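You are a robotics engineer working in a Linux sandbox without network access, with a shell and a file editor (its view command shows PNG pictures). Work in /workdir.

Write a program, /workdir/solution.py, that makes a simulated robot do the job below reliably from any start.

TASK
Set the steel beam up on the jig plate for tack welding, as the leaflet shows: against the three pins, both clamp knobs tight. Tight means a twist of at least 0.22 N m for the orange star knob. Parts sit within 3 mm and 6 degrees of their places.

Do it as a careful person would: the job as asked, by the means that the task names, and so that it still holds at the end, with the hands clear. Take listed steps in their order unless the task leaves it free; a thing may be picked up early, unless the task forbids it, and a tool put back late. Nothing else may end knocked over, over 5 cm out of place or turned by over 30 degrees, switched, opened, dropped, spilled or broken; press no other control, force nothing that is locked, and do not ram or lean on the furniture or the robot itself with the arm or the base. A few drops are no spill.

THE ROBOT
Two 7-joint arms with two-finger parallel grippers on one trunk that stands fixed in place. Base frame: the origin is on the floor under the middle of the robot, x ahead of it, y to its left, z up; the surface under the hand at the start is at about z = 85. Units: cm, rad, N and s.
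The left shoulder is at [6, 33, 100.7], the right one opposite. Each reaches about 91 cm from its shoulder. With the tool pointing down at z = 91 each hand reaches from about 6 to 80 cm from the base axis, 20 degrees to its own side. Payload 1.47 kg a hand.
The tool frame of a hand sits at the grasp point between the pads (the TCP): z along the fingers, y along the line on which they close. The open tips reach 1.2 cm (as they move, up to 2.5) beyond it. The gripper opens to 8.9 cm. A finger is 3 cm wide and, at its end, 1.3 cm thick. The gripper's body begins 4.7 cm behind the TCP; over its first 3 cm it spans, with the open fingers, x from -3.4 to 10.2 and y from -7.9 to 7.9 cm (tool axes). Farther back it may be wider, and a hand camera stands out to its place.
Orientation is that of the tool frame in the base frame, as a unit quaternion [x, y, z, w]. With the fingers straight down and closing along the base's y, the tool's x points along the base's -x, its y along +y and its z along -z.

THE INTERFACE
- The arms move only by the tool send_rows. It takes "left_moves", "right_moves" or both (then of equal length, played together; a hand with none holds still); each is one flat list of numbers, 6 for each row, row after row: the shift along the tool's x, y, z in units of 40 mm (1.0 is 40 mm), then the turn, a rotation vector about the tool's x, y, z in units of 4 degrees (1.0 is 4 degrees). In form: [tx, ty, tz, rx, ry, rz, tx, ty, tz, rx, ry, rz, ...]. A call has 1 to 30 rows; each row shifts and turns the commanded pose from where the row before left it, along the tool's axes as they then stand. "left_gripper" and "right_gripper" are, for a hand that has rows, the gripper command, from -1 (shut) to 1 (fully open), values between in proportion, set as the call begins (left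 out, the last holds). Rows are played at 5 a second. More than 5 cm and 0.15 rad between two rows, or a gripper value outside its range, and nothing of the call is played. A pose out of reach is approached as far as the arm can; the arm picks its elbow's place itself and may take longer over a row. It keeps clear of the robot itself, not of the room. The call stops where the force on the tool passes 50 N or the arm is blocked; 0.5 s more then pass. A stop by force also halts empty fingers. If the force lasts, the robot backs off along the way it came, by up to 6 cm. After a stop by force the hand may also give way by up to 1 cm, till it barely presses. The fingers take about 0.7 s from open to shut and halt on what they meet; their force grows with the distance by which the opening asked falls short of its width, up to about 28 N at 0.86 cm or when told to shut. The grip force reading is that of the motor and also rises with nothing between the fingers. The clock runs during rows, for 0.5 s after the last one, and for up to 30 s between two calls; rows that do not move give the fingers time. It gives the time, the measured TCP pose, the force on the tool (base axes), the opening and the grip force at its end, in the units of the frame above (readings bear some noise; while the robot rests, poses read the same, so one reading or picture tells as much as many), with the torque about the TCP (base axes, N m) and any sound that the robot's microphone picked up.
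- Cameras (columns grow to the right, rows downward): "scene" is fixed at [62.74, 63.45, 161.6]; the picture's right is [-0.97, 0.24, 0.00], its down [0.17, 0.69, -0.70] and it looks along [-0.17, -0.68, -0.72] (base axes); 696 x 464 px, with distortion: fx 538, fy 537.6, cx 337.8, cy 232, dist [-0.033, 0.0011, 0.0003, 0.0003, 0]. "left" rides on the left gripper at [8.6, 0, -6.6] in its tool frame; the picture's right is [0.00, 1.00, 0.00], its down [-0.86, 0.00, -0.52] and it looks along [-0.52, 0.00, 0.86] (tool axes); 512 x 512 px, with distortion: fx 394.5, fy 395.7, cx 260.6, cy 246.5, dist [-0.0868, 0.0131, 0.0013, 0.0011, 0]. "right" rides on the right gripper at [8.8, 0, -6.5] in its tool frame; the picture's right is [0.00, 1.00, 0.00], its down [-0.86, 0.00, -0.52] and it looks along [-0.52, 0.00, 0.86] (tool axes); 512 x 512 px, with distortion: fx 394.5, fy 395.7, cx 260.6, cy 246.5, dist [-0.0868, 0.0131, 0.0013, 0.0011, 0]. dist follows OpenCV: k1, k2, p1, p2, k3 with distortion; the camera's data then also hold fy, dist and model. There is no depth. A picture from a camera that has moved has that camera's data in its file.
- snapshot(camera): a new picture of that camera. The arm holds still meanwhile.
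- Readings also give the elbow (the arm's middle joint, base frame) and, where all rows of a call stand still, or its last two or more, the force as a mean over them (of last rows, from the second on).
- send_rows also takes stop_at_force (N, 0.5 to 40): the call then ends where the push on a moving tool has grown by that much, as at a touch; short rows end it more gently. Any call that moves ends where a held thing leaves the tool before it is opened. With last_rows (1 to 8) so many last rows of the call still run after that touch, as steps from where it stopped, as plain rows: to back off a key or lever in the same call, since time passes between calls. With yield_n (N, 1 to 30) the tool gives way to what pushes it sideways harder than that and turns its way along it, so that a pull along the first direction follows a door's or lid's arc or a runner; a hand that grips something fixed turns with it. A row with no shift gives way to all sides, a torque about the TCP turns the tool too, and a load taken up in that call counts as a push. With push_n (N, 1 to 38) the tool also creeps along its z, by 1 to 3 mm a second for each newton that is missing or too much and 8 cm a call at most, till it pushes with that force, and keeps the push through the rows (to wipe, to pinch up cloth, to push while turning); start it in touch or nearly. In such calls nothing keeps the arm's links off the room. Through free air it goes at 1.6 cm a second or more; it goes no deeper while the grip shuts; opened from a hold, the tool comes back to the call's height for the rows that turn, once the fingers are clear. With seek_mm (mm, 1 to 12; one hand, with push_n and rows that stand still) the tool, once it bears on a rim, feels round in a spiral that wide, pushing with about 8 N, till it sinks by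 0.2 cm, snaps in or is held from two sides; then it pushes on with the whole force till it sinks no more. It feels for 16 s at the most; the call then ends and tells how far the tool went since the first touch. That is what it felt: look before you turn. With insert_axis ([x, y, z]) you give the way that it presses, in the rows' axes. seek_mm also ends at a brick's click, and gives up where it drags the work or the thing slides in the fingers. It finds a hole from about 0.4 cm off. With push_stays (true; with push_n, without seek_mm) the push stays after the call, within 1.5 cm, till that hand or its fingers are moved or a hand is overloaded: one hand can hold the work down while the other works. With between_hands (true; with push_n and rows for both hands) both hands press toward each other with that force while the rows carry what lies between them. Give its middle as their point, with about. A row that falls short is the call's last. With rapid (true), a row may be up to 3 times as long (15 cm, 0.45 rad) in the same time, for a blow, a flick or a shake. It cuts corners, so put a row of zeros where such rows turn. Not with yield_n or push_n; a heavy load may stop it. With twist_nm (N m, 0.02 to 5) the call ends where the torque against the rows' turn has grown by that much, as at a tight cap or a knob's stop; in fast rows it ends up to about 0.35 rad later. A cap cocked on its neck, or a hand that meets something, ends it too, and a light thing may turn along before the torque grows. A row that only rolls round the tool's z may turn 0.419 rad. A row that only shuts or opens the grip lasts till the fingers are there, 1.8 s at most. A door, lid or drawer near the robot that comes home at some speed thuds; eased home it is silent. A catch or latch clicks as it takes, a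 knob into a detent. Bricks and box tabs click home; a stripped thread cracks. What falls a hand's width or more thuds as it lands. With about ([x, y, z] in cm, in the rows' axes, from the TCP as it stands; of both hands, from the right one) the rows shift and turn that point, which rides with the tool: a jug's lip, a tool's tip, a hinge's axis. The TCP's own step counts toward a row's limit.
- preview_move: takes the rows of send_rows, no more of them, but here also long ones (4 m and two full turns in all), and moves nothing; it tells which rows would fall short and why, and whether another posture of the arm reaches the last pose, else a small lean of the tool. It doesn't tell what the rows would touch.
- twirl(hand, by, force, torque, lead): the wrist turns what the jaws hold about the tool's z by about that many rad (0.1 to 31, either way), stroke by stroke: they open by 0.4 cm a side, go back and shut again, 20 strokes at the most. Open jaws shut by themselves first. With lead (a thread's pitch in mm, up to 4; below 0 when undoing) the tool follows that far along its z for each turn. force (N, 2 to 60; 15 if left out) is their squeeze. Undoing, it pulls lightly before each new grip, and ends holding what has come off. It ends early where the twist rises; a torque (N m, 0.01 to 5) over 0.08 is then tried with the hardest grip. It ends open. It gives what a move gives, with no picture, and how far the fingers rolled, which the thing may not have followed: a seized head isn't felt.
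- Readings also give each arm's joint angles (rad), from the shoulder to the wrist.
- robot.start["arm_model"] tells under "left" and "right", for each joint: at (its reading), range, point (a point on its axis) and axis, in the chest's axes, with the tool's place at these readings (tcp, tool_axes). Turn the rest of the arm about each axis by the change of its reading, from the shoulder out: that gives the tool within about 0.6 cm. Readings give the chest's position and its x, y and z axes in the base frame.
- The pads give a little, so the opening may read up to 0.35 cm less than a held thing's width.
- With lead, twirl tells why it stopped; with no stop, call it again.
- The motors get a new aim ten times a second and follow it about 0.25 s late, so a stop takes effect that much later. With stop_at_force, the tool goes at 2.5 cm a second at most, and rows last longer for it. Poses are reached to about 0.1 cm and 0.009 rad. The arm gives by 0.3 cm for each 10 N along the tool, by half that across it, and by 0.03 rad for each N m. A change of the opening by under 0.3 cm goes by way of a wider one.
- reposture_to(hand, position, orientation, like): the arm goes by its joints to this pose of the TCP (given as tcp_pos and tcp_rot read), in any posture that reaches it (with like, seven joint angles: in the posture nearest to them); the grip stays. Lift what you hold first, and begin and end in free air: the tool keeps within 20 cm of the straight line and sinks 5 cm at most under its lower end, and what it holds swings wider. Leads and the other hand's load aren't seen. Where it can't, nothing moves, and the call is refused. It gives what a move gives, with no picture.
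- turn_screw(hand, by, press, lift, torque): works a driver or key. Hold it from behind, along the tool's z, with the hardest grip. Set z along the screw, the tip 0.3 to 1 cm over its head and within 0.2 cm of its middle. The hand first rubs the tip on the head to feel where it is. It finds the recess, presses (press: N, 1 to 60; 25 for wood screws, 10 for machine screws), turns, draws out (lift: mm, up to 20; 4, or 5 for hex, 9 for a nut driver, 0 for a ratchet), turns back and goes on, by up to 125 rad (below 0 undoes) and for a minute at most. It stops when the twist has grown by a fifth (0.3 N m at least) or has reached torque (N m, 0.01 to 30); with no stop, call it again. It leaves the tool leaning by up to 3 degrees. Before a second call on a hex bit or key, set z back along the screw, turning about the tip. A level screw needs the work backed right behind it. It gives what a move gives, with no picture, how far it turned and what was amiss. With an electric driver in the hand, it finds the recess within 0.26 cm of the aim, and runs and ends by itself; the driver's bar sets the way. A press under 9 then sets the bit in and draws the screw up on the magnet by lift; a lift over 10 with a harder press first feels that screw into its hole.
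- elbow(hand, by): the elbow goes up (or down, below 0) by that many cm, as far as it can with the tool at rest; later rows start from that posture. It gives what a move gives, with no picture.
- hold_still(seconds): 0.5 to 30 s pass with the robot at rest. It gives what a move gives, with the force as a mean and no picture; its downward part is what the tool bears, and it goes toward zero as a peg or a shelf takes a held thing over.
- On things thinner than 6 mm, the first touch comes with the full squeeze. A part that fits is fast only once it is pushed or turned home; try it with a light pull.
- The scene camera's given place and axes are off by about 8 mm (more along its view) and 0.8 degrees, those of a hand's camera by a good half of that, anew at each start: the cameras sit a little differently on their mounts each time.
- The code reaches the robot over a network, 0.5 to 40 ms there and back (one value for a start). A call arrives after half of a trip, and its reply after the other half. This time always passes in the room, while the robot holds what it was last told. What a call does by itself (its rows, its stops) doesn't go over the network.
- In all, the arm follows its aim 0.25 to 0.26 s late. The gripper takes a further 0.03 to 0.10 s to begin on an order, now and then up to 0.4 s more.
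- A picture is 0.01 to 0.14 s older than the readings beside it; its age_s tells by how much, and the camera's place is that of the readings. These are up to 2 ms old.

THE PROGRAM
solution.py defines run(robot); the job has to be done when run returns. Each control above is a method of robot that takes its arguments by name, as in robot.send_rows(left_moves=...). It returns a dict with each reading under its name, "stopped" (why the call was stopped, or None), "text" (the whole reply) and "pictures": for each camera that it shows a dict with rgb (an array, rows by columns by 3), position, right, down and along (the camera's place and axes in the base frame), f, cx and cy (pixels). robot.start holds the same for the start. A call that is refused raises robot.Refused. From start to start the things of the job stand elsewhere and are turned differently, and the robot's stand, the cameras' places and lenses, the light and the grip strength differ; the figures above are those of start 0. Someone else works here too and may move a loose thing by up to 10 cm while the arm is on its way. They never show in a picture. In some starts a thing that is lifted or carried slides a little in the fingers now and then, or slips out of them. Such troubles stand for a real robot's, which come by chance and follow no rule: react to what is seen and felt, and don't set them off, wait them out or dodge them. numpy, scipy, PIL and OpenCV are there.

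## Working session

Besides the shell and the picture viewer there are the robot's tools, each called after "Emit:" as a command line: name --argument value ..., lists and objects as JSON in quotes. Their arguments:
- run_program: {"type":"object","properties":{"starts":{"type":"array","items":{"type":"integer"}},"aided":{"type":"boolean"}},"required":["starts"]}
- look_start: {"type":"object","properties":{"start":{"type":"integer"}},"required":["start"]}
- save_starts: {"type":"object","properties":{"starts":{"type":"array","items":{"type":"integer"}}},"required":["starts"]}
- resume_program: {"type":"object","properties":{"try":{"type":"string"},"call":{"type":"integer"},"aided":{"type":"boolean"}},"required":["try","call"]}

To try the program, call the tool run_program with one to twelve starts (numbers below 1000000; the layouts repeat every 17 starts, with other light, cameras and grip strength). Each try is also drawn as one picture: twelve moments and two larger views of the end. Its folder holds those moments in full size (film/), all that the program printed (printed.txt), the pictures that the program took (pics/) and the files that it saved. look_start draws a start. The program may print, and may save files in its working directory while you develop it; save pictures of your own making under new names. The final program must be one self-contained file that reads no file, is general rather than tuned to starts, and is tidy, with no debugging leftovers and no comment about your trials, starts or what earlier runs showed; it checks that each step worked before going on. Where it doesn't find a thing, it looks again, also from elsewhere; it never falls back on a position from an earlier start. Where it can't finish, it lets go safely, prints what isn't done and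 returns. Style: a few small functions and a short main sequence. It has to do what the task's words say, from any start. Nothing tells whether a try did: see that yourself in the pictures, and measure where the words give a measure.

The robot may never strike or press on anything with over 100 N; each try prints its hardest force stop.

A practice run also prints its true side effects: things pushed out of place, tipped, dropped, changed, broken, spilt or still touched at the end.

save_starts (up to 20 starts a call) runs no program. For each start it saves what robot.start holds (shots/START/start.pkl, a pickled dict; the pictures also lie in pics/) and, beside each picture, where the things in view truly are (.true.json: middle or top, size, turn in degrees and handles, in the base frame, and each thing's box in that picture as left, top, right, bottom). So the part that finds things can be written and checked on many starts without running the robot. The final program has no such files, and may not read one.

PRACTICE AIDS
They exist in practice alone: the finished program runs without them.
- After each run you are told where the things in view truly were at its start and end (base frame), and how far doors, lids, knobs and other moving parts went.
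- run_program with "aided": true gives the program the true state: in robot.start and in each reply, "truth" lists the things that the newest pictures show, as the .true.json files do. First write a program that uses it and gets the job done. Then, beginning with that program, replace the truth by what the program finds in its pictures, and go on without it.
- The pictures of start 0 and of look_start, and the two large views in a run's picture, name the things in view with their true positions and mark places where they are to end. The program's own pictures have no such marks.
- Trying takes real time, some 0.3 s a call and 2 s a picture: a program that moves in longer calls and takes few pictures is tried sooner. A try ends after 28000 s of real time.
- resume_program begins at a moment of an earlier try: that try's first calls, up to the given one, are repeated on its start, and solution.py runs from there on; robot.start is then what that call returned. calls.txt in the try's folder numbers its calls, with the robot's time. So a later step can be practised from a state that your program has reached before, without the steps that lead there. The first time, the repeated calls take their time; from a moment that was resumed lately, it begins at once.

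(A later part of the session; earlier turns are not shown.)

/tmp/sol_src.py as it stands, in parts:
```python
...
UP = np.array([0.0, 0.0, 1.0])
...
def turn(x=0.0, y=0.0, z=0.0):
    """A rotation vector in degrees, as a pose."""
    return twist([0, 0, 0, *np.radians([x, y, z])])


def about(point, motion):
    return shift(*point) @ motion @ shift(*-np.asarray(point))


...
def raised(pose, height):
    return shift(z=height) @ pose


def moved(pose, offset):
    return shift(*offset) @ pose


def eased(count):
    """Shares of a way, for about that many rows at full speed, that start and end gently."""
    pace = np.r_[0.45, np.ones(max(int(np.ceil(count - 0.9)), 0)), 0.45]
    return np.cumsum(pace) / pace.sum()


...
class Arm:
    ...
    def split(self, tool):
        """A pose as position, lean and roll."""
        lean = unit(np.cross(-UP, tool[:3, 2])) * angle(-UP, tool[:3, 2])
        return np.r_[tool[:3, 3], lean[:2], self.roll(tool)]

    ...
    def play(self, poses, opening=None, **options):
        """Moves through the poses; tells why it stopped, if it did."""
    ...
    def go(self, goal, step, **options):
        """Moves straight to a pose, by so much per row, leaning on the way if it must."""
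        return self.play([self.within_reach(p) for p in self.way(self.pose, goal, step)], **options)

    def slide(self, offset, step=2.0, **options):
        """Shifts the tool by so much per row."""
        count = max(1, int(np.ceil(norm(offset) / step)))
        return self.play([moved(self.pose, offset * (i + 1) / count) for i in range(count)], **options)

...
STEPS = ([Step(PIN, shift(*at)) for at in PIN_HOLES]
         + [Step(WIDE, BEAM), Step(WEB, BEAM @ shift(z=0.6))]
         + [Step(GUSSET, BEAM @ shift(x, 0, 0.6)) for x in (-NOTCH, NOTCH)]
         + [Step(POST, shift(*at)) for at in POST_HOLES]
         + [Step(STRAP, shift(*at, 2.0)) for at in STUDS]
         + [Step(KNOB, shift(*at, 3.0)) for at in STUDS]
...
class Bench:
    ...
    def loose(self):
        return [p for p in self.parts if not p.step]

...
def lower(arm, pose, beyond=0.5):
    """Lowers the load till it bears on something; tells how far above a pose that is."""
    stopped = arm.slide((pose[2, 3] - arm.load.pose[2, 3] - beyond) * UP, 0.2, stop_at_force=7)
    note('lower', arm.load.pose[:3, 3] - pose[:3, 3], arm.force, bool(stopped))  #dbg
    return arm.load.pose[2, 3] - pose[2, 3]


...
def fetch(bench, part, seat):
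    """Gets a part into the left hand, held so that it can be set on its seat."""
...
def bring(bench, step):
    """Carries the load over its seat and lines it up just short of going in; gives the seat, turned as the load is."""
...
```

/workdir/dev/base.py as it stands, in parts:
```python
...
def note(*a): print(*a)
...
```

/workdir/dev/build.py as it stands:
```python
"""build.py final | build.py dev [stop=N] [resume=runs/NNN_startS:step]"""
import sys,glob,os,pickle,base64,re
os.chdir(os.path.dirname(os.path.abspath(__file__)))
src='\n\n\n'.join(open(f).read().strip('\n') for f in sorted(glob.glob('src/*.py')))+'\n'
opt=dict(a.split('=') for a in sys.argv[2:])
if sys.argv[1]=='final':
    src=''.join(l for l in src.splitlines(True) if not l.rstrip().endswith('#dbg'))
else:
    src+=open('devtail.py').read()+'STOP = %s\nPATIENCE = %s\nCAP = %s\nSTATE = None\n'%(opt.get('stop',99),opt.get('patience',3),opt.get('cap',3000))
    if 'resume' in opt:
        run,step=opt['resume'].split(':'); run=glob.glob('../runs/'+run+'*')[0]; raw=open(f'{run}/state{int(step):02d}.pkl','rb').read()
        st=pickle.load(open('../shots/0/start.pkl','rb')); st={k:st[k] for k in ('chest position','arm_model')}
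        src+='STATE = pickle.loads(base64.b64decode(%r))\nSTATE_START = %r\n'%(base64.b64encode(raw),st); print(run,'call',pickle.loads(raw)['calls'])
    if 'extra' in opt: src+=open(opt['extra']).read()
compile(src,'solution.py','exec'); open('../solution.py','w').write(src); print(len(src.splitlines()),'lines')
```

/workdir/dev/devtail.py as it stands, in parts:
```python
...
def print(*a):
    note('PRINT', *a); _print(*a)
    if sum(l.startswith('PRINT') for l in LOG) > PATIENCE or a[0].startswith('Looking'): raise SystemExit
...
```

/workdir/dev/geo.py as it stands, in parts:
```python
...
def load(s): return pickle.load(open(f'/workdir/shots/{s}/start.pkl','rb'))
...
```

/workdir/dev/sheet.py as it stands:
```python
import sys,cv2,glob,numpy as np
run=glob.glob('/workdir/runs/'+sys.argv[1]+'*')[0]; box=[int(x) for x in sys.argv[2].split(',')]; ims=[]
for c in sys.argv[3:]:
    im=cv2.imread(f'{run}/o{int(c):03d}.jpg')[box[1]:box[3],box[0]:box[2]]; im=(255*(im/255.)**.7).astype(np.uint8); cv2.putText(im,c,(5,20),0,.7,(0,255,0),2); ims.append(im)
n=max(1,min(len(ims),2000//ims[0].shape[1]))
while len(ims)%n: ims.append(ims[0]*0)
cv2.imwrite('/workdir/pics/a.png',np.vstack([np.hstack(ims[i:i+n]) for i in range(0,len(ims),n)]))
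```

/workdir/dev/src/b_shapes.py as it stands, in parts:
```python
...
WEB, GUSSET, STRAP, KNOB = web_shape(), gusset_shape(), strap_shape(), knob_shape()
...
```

```bash
cd /workdir/runs; for d in 02[234]_start*; do [ -f $d/log.txt ] && awk -v d=$d '/=== step/{k=($0~/star knob/)} k&&/^lower/{print d, $0, "|", prev} {prev=substr($0,index($0,"w3"),6)}' $d/log.txt; done | cut -c1-150; cd ../dev; python sheet.py 024_start93 150,150,900,1000 486 478; sed -n '485,492p' ../runs/024_start93/calls.txt | cut -c1-250; ls ../runs/024_start93/film
```

```text
022_start51 lower [-0.18 -0.    0.7 ] [-3.2  0.3  1.2] True | w3.35 
022_start51 lower [-0.01 -0.01  0.72] [-0.6 -0.5  0.3] True | w3.31 
022_start52 lower [0.02 0.05 0.71] [-2.2  1.3  0.6] True | w3.34 
022_start52 lower [-0.01  0.01  0.72] [-0.4 -1.2  0.7] True | w3.35 
022_start53 lower [ 0.02 -0.04  0.61] [ 3.8 -0.1 -0.7] True | w3.28 
022_start53 lower [-0.04 -0.07  0.67] [-3.5 -0.5  1.7] True | w3.35 
022_start54 lower [-0.09 -0.04  0.7 ] [-0.5 -0.2  0.2] True | w3.33 
022_start54 lower [-0.03 -0.09  0.66] [-0.5 -1.5 -0.1] True | w3.32 
022_start57 lower [ 0.09 -0.03 -0.64] [0.1 0.9 1.4] True | w3.29 
022_start57 lower [-0.07  0.04  0.7 ] [-3.7  0.7  0.7] True | w3.32 
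022_start57 lower [-0.06 -0.21  0.52] [-1.  -2.9 -0.3] True | w3.29 
022_start58 lower [-0.13 -0.02  0.7 ] [-1.2 -0.2 -0.6] True | w3.32 
022_start58 lower [-0.06 -0.05  0.67] [-0.5 -0.7 -0.2] True | w3.32 
022_start61 lower [-0.12 -0.22  0.56] [-0.2  0.3 -0.2] True | w3.29 
022_start64 lower [-0.03 -0.    0.78] [-0.8 -0.2  0.6] True | w3.31 
022_start64 lower [0.02 0.01 0.81] [-0.7 -0.1  1.5] True | w3.36 
022_start65 lower [-0.04  0.02  0.53] [ 0.3 -1.6  0.4] True | w3.63 
022_start65 lower [-0.03 -0.01  0.56] [-0.7  0.6  0. ] True | w3.36 
022_start65 lower [-0.07 -0.08  0.68] [-0.6 -1.1  0.3] True | w3.33 
022_start66 lower [-0.08 -0.03  0.71] [0.8 0.9 0.2] True | w3.33 
022_start66 lower [-0.03 -0.06  0.66] [-0.9  0.2 -0.2] True | w3.33 
023_start71 lower [-0.08  0.    0.66] [-0.2 -1.1  0.2] True | w3.37 
023_start71 lower [-0.08 -0.02  0.7 ] [-3.5  1.1  0.2] True | w3.33 
023_start72 lower [-0.02 -0.01  0.66] [ 0.  -0.8  0.9] True | w3.35 
023_start72 lower [-0.04 -0.06  0.68] [-0.2 -1.9 -0.9] True | w3.33 
023_start73 lower [0.01 0.05 0.75] [-0.3 -0.1  1.5] True | w3.36 
023_start73 lower [-0.02  0.05  0.66] [0.  1.1 0.1] True | w3.30 
023_start76 lower [-0.1  -0.02  0.74] [-0.1  0.4  0.7] True | w3.32 
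023_start76 lower [-0.04  0.01  0.74] [-0.3 -0.3  1.2] True | w3.37 
023_start77 lower [-0.11 -0.03  0.69] [-3.5 -1.3  0.7] True | w3.38 
023_start77 lower [-0.09 -0.04  0.7 ] [-0.4  0.1 -0.4] True | w3.32 
023_start78 lower [-0.02 -0.06  0.67] [-0.3 -1.7  1. ] True | w3.32 
023_start78 lower [-0.05 -0.07  0.71] [-0.1  0.8  0.3] True | w3.30 
023_start79 lower [-0.05  0.03  0.75] [-0.6 -0.5 -0.8] True | w3.34 
023_start79 lower [-0.04  0.01  0.7 ] [-0.6  1.   0.3] True | w3.31 
023_start80 lower [-0.04 -0.02  0.72] [ 0.6 -0.5 -0.4] True | w3.31 
023_start80 lower [-0.05  0.02  0.71] [ 1.1  0.3 -0.2] True | w3.34 
023_start84 lower [-0.05 -0.02  0.68] [-0.3  0.   0.5] True | w3.31 
023_start84 lower [-0.04  0.05  0.72] [0.4 0.9 0.5] True | w3.31 
024_start87 lower [-0.08  0.18  0.63] [-0.5  1.3 -2.5] True | w3.35 
024_start87 lower [-0.07  0.1   0.72] [-1.1 -0.1 -0.9] True | w3.34 
024_start89 lower [-0.06 -0.02  0.63] [-0.1 -0.8  0.5] True | w3.32 
024_start89 lower [-0.07 -0.03  0.71] [0.7 0.3 0.1] True | w3.33 
024_start91 lower [0.06 0.07 0.67] [-0.6  0.5  0.4] True | w3.28 
024_start91 lower [0.01 0.02 0.84] [-1.1 -0.6  0.1] True | w3.37 
024_start92 lower [-0.   -0.    0.69] [-0.4  0.   0.5] True | w3.33 
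024_start92 lower [0.04 0.03 0.7 ] [ 2.5  0.2 -0.6] True | w3.32 
024_start93 lower [-0.05 -0.03  0.69] [-0.8 -0.7 -3.8] True | w3.27 
024_start98 lower [-0.09 -0.01  0.78] [-0.9 -0.4  0.2] True | w3.31 
024_start98 lower [-0.12 -0.06  0.78] [-0.1  0.1  0.1] True | w3.34 
485 1303.4 s send_rows
486 1303.4 s snapshot
487 1305.3 s send_rows
488 1306.0 s send_rows
489 1307.3 s send_rows
490 1327.8 s twirl
491 1329.9 s twirl
492 1331.9 s twirl
00_0s.png
01_64s.png
02_164s.png
03_271s.png
04_450s.png
05_702s.png
06_1162s.png
07_1439s.png
08_1777s.png
09_2220s.png
10_2755s.png
11_3335s.png
```

View /workdir/pics/a.png

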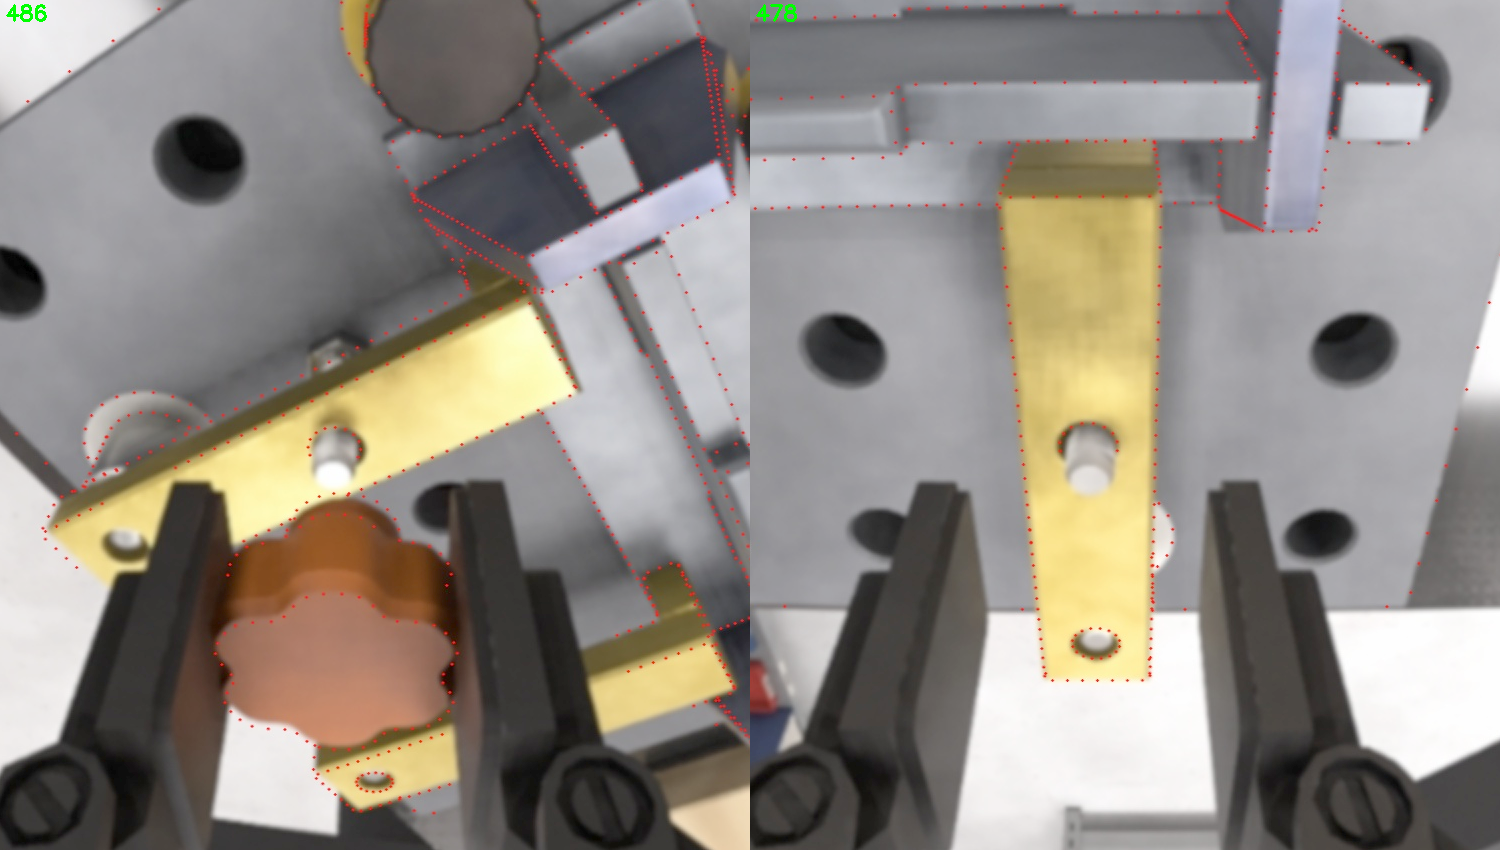

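```bash
cd /workdir; cat > solution.py <<'E'
import numpy as np, cv2
def run(robot):
    def look(tag):
        r = robot.snapshot(camera="left")
        cv2.imwrite(f"k_{tag}.png", np.asarray(r["pictures"]["left"]["rgb"])[..., ::-1])
        for t in r.get("truth") or []:
            if "knob" in str(t.get("name", "")): print(tag, {k: v for k, v in t.items() if k != "box"})
    def say(r): print({k: r[k] for k in ("time_s", "left_tcp_pos", "left_force", "left_wrist_torque", "left_gripper_width", "stopped")}, [l for l in r["text"].split("\n") if l.startswith(("heard", "fingers", "strokes"))])
    say(robot.start)
    look(0)
    for i in range(1, 4):
        say(robot.twirl(hand="left", by=1.57, force=25, torque=0.35, lead=1.25))
        look(i)
E
```

```text
(no output)
```

Emit:
resume_program --try "024_start93" --call 489 --aided true

```text
start 93: the program ran to its end; ended at 1291 s after 7 calls; force stops 5, the hardest at 74 N; side effects: none; picture: runs/025_start93/film.png
truly, at the start (base frame, cm): jig plate middle [77.8, 14.2, 87.8], turned -135.0 degrees; black locating pin middle [55.9, 8.5, 87.8], turned -135.0 degrees; black locating pin middle [51.9, 4.5, 87.8], turned -135.0 degrees; black locating pin middle [47.9, 0.6, 87.8], turned -135.0 degrees; wide flange middle [66.5, -12.0, 88.2], turned -135.0 degrees; notched web middle [61.7, -7.2, 88.2], turned -135.0 degrees; blued gusset middle [56.6, -21.2, 87.6], turned -45.0 degrees; blued gusset middle [53.0, -24.7, 87.6], turned -45.0 degrees; narrow flange middle [58.2, -3.7, 88.2], turned -135.0 degrees; silver heel post middle [59.7, 4.6, 87.7], turned -135.0 degrees; gold clamp strap middle [48.5, -13.1, 88.2], turned -135.0 degrees; silver heel post middle [55.8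, 0.6, 87.7], turned -135.0 degrees; gold clamp strap middle [44.9, -16.6, 88.2], turned -135.0 degrees; orange star knob middle [43.0, -4.8, 88.3], turned -135.0 degrees; orange star knob middle [37.3, -8.4, 88.3], turned -129.0 degrees; jig parts board middle [54.8, -8.8, 86.7], turned -135.0 degrees
truly, at the end (base frame, cm): jig plate middle [72.3, 20.6, 87.8], turned -135.0 degrees; black locating pin middle [55.5, 6.2, 88.3], turned 156.0 degrees; black locating pin middle [51.8, 4.5, 87.8], turned -134.0 degrees; black locating pin middle [47.9, 0.5, 87.8], turned -140.0 degrees; wide flange middle [56.4, -3.6, 88.8], turned -142.0 degrees; notched web middle [78.0, 15.4, 87.2], turned -130.0 degrees; blued gusset middle [56.5, -21.3, 87.6], turned -45.0 degrees; blued gusset middle [75.0, 14.6, 87.8], turned -20.0 degrees; narrow flange middle [58.2, -3.8, 88.2], turned -135.0 degrees; silver heel post middle [59.7, 4.5, 87.7], turned -128.0 degrees; gold clamp strap middle [51.4, -12.9, 87.6], turned -134.0 degrees; silver heel post middle [55.7, 0.7, 87.7], turned -146.0 degrees; gold clamp strap middle [44.9, -16.6, 88.2], turned -135.0 degrees; orange star knob middle [43.0, -4.8, 88.3], turned -135.0 degrees; orange star knob middle [39.3, -4.5, 88.3], turned -167.0 degrees
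truly, parts that move: teaching monitor turns from -8 (shut) to 3 (open) degrees: 0 at the start, 0 to 0 on the way, 0 at the end
{'time_s': 1284.9, 'left_tcp_pos': [25.17, 58.71, 90.54], 'left_force': [0.4, 0.5, -0.1], 'left_wrist_torque': [-0.02, -0.02, 0.02], 'left_gripper_width': 0.0, 'stopped': None} []
0 {'name': 'orange star knob', 'centre': [43.0, -4.8, 88.3], 'size': [3.4, 3.4, 2.6], 'yaw': -135.0, 'tilt': 0, 'foot_top_z': [87.0, 89.6]}
0 {'name': 'orange star knob', 'centre': [39.3, -4.5, 88.3], 'size': [3.4, 3.4, 2.6], 'yaw': -167.0, 'tilt': 0, 'foot_top_z': [87.0, 89.6]}
{'time_s': 1287.1, 'left_tcp_pos': [25.18, 58.71, 90.56], 'left_force': [0.3, -0.2, 0.2], 'left_wrist_torque': [-0.01, -0.03, -0.02], 'left_gripper_width': 0.0, 'stopped': 'the jaws are shut, and hold nothing'} ['fingers rolled: 0.0', 'strokes: 0']
1 {'name': 'orange star knob', 'centre': [43.0, -4.8, 88.3], 'size': [3.4, 3.4, 2.6], 'yaw': -135.0, 'tilt': 0, 'foot_top_z': [87.0, 89.6]}
1 {'name': 'orange star knob', 'centre': [39.3, -4.5, 88.3], 'size': [3.4, 3.4, 2.6], 'yaw': -167.0, 'tilt': 0, 'foot_top_z': [87.0, 89.6]}
{'time_s': 1289.2, 'left_tcp_pos': [25.18, 58.71, 90.56], 'left_force': [0.5, 0.0, 0.7], 'left_wrist_torque': [0.0, 0.02, 0.02], 'left_gripper_width': 0.0, 'stopped': 'the jaws are shut, and hold nothing'} ['fingers rolled: 0.0', 'strokes: 0']
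2 {'name': 'orange star knob', 'centre': [43.0, -4.8, 88.3], 'size': [3.4, 3.4, 2.6], 'yaw': -135.0, 'tilt': 0, 'foot_top_z': [87.0, 89.6]}
2 {'name': 'orange star knob', 'centre': [39.3, -4.5, 88.3], 'size': [3.4, 3.4, 2.6], 'yaw': -167.0, 'tilt': 0, 'foot_top_z': [87.0, 89.6]}
{'time_s': 1291.3, 'left_tcp_pos': [25.18, 58.71, 90.56], 'left_force': [0.9, 0.9, 0.5], 'left_wrist_torque': [0.03, 0.01, 0.0], 'left_gripper_width': 0.0, 'stopped': 'the jaws are shut, and hold nothing'} ['fingers rolled: 0.0', 'strokes: 0']
3 {'name': 'orange star knob', 'centre': [43.0, -4.8, 88.3], 'size': [3.4, 3.4, 2.6], 'yaw': -135.0, 'tilt': 0, 'foot_top_z': [87.0, 89.6]}
3 {'name': 'orange star knob', 'centre': [39.3, -4.5, 88.3], 'size': [3.4, 3.4, 2.6], 'yaw': -167.0, 'tilt': 0, 'foot_top_z': [87.0, 89.6]}
```

```bash
cd /workdir/dev; cat force.py; for r in 024_start91 024_start87 023_start80; do ./lg $r '=== step 11' '=== step 12' 260 | grep -A3 '^lined'; done
```

```text
# forced drops (development only)
P_DROP = {PIN: .12, POST: .25, WIDE: .7, WEB: .7, GUSSET: .5, STRAP: .5, KNOB: .8, NARROW: .7}
F = dict(on=True, rows=None, done=set(), rng=None)
_play, _fit2, _survey2, _tighten = Arm.play, fit, survey, tighten
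def survey(bench):
    _survey2(bench)
    F['rng'] = np.random.default_rng(int(abs(bench.plate.pose[0, 3]) * 1e6))
    F['on'] = not (norm(bench.plate.pose[:2, 3] - [78, 17.1]) < 1 and SPARE5)
    if F['on']: STEPS.insert(11, STEPS.pop())
def fit(bench, step):
    if F['on'] and step not in F['done']:
        F['done'].add(step)
        F['rows'] = int(F['rng'].integers(3, 26)) if F['rng'].random() < P_DROP[step.shape] else None
    try: return _fit2(bench, step)
    finally: F['rows'] = None
def play(self, poses, opening=None, **options):
    if self.load and F['rows'] is not None and opening is None and options.get('stop_at_force', 25) > 20:
        if len(poses) >= F['rows']:
            n, F['rows'] = F['rows'], None
            _play(self, poses[:max(n, 1)], **options)
            note('FORCED', self.load.shape.name, self.load.centre)
            _play(self, [self.pose], self.hold.width + 0.7)
            _play(self, [self.pose], 0)
            self.hold = Hold(round(self.opening, 1), self.hold.tool, rough=True)
            raise Trouble('forced slip')
        F['rows'] -= len(poses)
    return _play(self, poses, opening, **options)
Arm.play = play
def tighten(bench, step):
    if F['on']: note('PRINT test done'); _print('test done'); raise SystemExit
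    return _tighten(bench, step)
SPARE5 = False
lined up [0.07 0.05 0.14] [0.09 0.27 0.06] False
#268 t570.9 n7 {'stop_at_force': 7} p[66.99, 11.53, 93.58] F[-0.6, 0.5, 0.4] T[-0.01, 0.04, -0.03] w3.28 e120 stopped in row 6 (left hand): touch
lower [0.06 0.07 0.67] [-0.6  0.5  0.4] True
#269 t639.3 twirl n0 {'hand': 'left', 'by': 31, 'force': 25, 'torque': 0.35, 'lead': 1.25} p[66.92, 11.28, 93.17] F[-0.4, 0.3, -0.2] T[0.0, 0.01, -0.02] w4.79 e119 fingers rolled: 19.89 | strokes: 7
lined up [0.   0.   0.38] [-0.15  0.21 -0.16] False
#257 t523.9 n8 {'stop_at_force': 7} p[74.6, 30.01, 93.5] F[-0.5, 1.3, -2.5] T[0.1, 0.01, -0.01] w3.35 e115 stops so far: 2, the hardest at 55 N | stopped in row 3 (left hand): touch
lower [-0.08  0.18  0.63] [-0.5  1.3 -2.5] True
#258 t590.6 twirl n0 {'hand': 'left', 'by': 31, 'force': 25, 'torque': 0.35, 'lead': 1.25} p[74.38, 30.04, 93.36] F[0.3, 0.0, 0.3] T[0.0, -0.01, -0.01] w4.89 e115 stops so far: 2, the hardest at 55 N | fingers rolled: 18.85 | strokes: 7
lined up [-0.02  0.03  0.25] [-0.2  -0.25  0.24] False
#246 t759.8 n8 {'stop_at_force': 7} p[68.62, 31.6, 93.54] F[0.6, -0.5, -0.4] T[0.07, 0.0, 0.01] w3.31 e119 stopped in row 6 (left hand): touch
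lower [-0.04 -0.02  0.72] [ 0.6 -0.5 -0.4] True
#247 t826.0 twirl n0 {'hand': 'left', 'by': 31, 'force': 25, 'torque': 0.35, 'lead': 1.25} p[68.72, 31.61, 93.27] F[0.6, 0.4, 0.0] T[0.01, 0.0, -0.01] w4.86 e122 fingers rolled: 18.5 | strokes: 7
```

View /workdir/runs/024_start93/film/07_1439s.png

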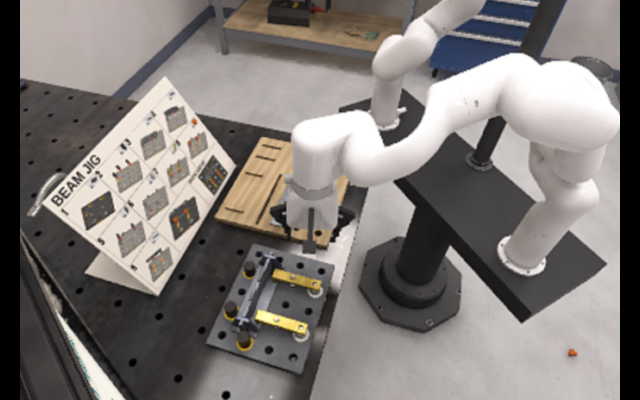

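```bash
cd /workdir/dev; cat > xk.py <<'E'
def find_board(bench, of_plate, _f=find_board): return _f(bench, of_plate)
def trial(bench, arm, seat, home, off, deg, push, hover=0.0):
    arm.go(raised(moved(home, off), 0.5), 0.5); arm.play([moved(home, off)]); arm.play([moved(home, off)])
    h = lower(arm, seat); f0 = arm.force.copy(); p0 = (arm.load.pose - seat)[:3, 3]
    if hover: arm.slide(hover * UP)
    start = arm.pose; axis = arm.load.pose[:3, 3]
    kw = dict(push_n=push, insert_axis=(-start[2, :3]).tolist()) if push else {}
    st = None
    if deg or push: st = arm.play([about(axis, turn(z=-deg * s)) @ start for s in eased(max(deg / 7, 3))], **kw)
    h1, f1, t1 = arm.load.pose[2, 3] - seat[2, 3], arm.force.copy(), arm.torque.copy()
    held = arm.slide(0.6 * UP, 0.1, stop_at_force=6)
    h2, f2 = arm.load.pose[2, 3] - seat[2, 3], arm.force.copy()
    note('TRIAL off', off[:2], 'deg', deg, 'push', push, 'hover', hover, '| touch', p0, f0, '| turned', h1, f1, t1, bool(st), '| held', bool(held), h2, f2, 'w', arm.opening)
    start = arm.pose; axis = arm.load.pose[:3, 3]
    if held: start = raised(start, 0.0)
    if deg or held: arm.play([raised(about(axis, turn(z=(deg + 25 * bool(held)) * s)) @ start, 0.1 * s) for s in eased(max(deg / 7, 3))])
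    if arm.slide(1.0 * UP, 0.1, stop_at_force=10):
        note('TRIAL still held', arm.force)
        for _ in range(2):
            start = arm.pose
            arm.play([raised(about(axis, turn(z=20 * s)) @ start, 0.05 * s) for s in eased(3)])
            if not arm.slide(1.0 * UP, 0.1, stop_at_force=10): break
        else: raise SystemExit
def work_through(bench):
    arm, step = bench.left, STEPS[11]
    part = min((p for p in bench.loose() if p.shape is KNOB), key=lambda p: norm(p.centre - arm.shoulder))
    fetch(bench, part, bench.seat(step))
    seat = bring(bench, step)
    home = raised(seat, 1.0) @ arm.hold.tool
    note('TRIAL roll', arm.split(arm.pose))
    Z = np.zeros(3); X = np.array([1., 0, 0]); Y = np.array([0, 1., 0])
    k = int(abs(bench.plate.pose[0, 3]) * 1e6) % 1
    tests = [(Z, 0, 0), (Z, 0, 8), (Z, 30, 0), (Z, 90, 0), (Z, 180, 0), (Z, 30, 5), (Z, 90, 5), (Z, 180, 5), (Z, 180, 0, 0.1), (Z, 180, 0, 0.2)]
    tests += [(d * r, 180, 5) for r in (0.15, 0.3, 0.45) for d in (X, -Y)] + [(d * r, 180, 0) for r in (0.15, 0.3) for d in (X, -Y)]
    for t in tests:
        try: trial(bench, arm, seat, home, *t)
        except Trouble as e: note('TRIAL', e); break
    raise SystemExit
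E
python build.py dev patience=5 cap=1800 extra=xk.py
```

```text
2135 lines
```

Emit:
run_program --starts '[0,1,15]'

```text
start 0: the program ran to its end; ended at 542 s after 218 calls; force stops 0; side effects: jig knob1 is still touched; picture: runs/026_start0/film.png
truly, at the start (base frame, cm): jig plate middle [67.2, 10.6, 87.8], turned -135.0 degrees; black locating pin middle [45.3, 5.0, 87.8], turned -135.0 degrees; black locating pin middle [41.3, 1.0, 87.8], turned -135.0 degrees; black locating pin middle [37.3, -3.0, 87.8], turned -135.0 degrees; wide flange middle [55.9, -15.5, 88.2], turned -135.0 degrees; notched web middle [51.1, -10.7, 88.2], turned -135.0 degrees; blued gusset middle [46.0, -24.7, 87.6], turned -45.0 degrees; blued gusset middle [42.4, -28.3, 87.6], turned -45.0 degrees; narrow flange middle [47.6, -7.3, 88.2], turned -135.0 degrees; silver heel post middle [49.1, 1.1, 87.7], turned -135.0 degrees; gold clamp strap middle [37.9, -16.6, 88.2], turned -135.0 degrees; silver heel post middle [67.4, -8.2, 87.1], turned 63.0 degrees; gold clamp strap middle [34.3, -20.2, 88.2], turned -135.0 degrees; orange star knob middle [38.5, -9.4, 88.3], turned -109.0 degrees; orange star knob middle [27.6, -13.1, 88.3], turned -135.0 degrees; jig parts board middle [44.2, -12.4, 86.7], turned -135.0 degrees
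truly, at the end (base frame, cm): jig plate middle [67.2, 10.6, 87.8], turned -135.0 degrees; black locating pin middle [45.3, 5.0, 87.8], turned -135.0 degrees; black locating pin middle [41.3, 1.0, 87.8], turned -135.0 degrees; black locating pin middle [37.3, -3.0, 87.8], turned -135.0 degrees; wide flange middle [55.9, -15.5, 88.2], turned -135.0 degrees; notched web middle [51.1, -10.7, 88.2], turned -135.0 degrees; blued gusset middle [46.0, -24.7, 87.6], turned -45.0 degrees; blued gusset middle [42.4, -28.3, 87.6], turned -45.0 degrees; narrow flange middle [47.6, -7.3, 88.2], turned -135.0 degrees; silver heel post middle [49.1, 1.1, 87.7], turned -135.0 degrees; gold clamp strap middle [37.9, -16.6, 88.2], turned -135.0 degrees; orange star knob middle [68.9, 15.6, 92.8], turned -50.0 degrees; jig leaflet middle [75.6, -19.1, 98.3], turned -135.0 degrees; jig parts board middle [44.2, -12.4, 86.7], turned -135.0 degrees
truly, parts that move: teaching monitor turns from -8 (shut) to 3 (open) degrees: 0 at the start, 0 to 0 on the way, 0 at the end
end t 542.40 calls 218 real 827.83 cpu 101.21

start 1: the program ran to its end; ended at 498 s after 205 calls; force stops 0; side effects: jig knob0 is still touched; picture: runs/026_start1/film.png
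truly, at the start (base frame, cm): jig plate middle [69.1, 24.7, 87.8], turned 106.0 degrees; black locating pin middle [48.8, 15.6, 87.8], turned -135.0 degrees; black locating pin middle [44.8, 11.6, 87.8], turned -135.0 degrees; black locating pin middle [40.9, 7.6, 87.8], turned -135.0 degrees; wide flange middle [59.4, -4.9, 88.2], turned -135.0 degrees; notched web middle [54.6, -0.1, 88.2], turned -135.0 degrees; blued gusset middle [49.5, -14.1, 87.6], turned -45.0 degrees; blued gusset middle [46.0, -17.7, 87.6], turned -45.0 degrees; narrow flange middle [51.1, 3.3, 88.2], turned -135.0 degrees; silver heel post middle [52.7, 11.7, 87.7], turned -135.0 degrees; gold clamp strap middle [41.4, -6.0, 88.2], turned -135.0 degrees; silver heel post middle [48.7, 7.7, 87.7], turned -135.0 degrees; gold clamp strap middle [37.9, -9.6, 88.2], turned -135.0 degrees; orange star knob middle [35.9, 2.3, 88.3], turned -135.0 degrees; orange star knob middle [32.5, -2.5, 88.3], turned -167.0 degrees; jig parts board middle [47.7, -1.8, 86.7], turned -135.0 degrees
truly, at the end (base frame, cm): jig plate middle [69.2, 24.7, 87.8], turned 106.0 degrees; black locating pin middle [48.8, 15.6, 87.8], turned -135.0 degrees; black locating pin middle [44.8, 11.6, 87.8], turned -135.0 degrees; black locating pin middle [40.9, 7.6, 87.8], turned -135.0 degrees; wide flange middle [59.4, -4.9, 88.2], turned -135.0 degrees; notched web middle [54.6, -0.1, 88.2], turned -135.0 degrees; blued gusset middle [49.5, -14.1, 87.6], turned -45.0 degrees; blued gusset middle [46.0, -17.7, 87.6], turned -45.0 degrees; narrow flange middle [51.1, 3.3, 88.2], turned -135.0 degrees; silver heel post middle [52.7, 11.7, 87.7], turned -135.0 degrees; gold clamp strap middle [41.4, -6.0, 88.2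], turned -135.0 degrees; silver heel post middle [48.7, 7.7, 87.7], turned -135.0 degrees; orange star knob middle [72.9, 20.3, 93.5], turned -120.0 degrees; orange star knob middle [32.5, -2.5, 88.3], turned -167.0 degrees; jig leaflet middle [79.2, -8.4, 98.3], turned -135.0 degrees; jig parts board middle [47.7, -1.8, 86.7], turned -135.0 degrees
truly, parts that move: teaching monitor turns from -8 (shut) to 3 (open) degrees: 0 at the start, 0 to 0 on the way, 0 at the end
end t 498.40 calls 205 real 733.00 cpu 61.10

start 15: the program ran to its end; ended at 465 s after 199 calls; force stops 0; side effects: jig knob0 is still touched; picture: runs/026_start15/film.png
truly, at the start (base frame, cm): jig plate middle [70.7, 21.2, 87.8], turned -135.0 degrees; black locating pin middle [48.8, 15.6, 87.8], turned -135.0 degrees; black locating pin middle [44.8, 11.6, 87.8], turned -135.0 degrees; black locating pin middle [40.9, 7.6, 87.8], turned -135.0 degrees; wide flange middle [59.4, -4.9, 88.2], turned -135.0 degrees; notched web middle [54.6, -0.1, 88.2], turned -135.0 degrees; blued gusset middle [49.5, -14.1, 87.6], turned -45.0 degrees; blued gusset middle [46.0, -17.7, 87.6], turned -45.0 degrees; narrow flange middle [51.1, 3.3, 88.2], turned -135.0 degrees; silver heel post middle [52.7, 11.7, 87.7], turned -135.0 degrees; gold clamp strap middle [41.4, -6.0, 88.2], turned -135.0 degrees; silver heel post middle [48.7, 7.7, 87.7], turned -135.0 degrees; gold clamp strap middle [37.9, -9.6, 88.2], turned -135.0 degrees; orange star knob middle [35.9, 2.3, 88.3], turned -135.0 degrees; orange star knob middle [31.1, -2.5, 88.3], turned -135.0 degrees; jig parts board middle [47.7, -1.8, 86.7], turned -135.0 degrees
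truly, at the end (base frame, cm): jig plate middle [70.7, 21.2, 87.8], turned -135.0 degrees; black locating pin middle [40.9, 7.6, 87.8], turned -135.0 degrees; wide flange middle [59.4, -4.9, 88.2], turned -135.0 degrees; notched web middle [54.6, -0.1, 88.2], turned -135.0 degrees; blued gusset middle [49.5, -14.1, 87.6], turned -45.0 degrees; blued gusset middle [46.0, -17.7, 87.6], turned -45.0 degrees; narrow flange middle [51.1, 3.3, 88.2], turned -135.0 degrees; gold clamp strap middle [41.4, -6.0, 88.2], turned -135.0 degrees; gold clamp strap middle [37.9, -9.6, 88.2], turned -135.0 degrees; orange star knob middle [72.5, 26.1, 92.9], turned 24.0 degrees; orange star knob middle [31.1, -2.5, 88.3], turned -135.0 degrees; jig leaflet middle [79.2, -8.5, 98.3], turned -135.0 degrees; jig parts board middle [47.7, -1.8, 86.7], turned -135.0 degrees
truly, parts that move: teaching monitor turns from -8 (shut) to 3 (open) degrees: 0 at the start, 0 to 0 on the way, 0 at the end
end t 465.40 calls 199 real 675.78 cpu 30.13
```

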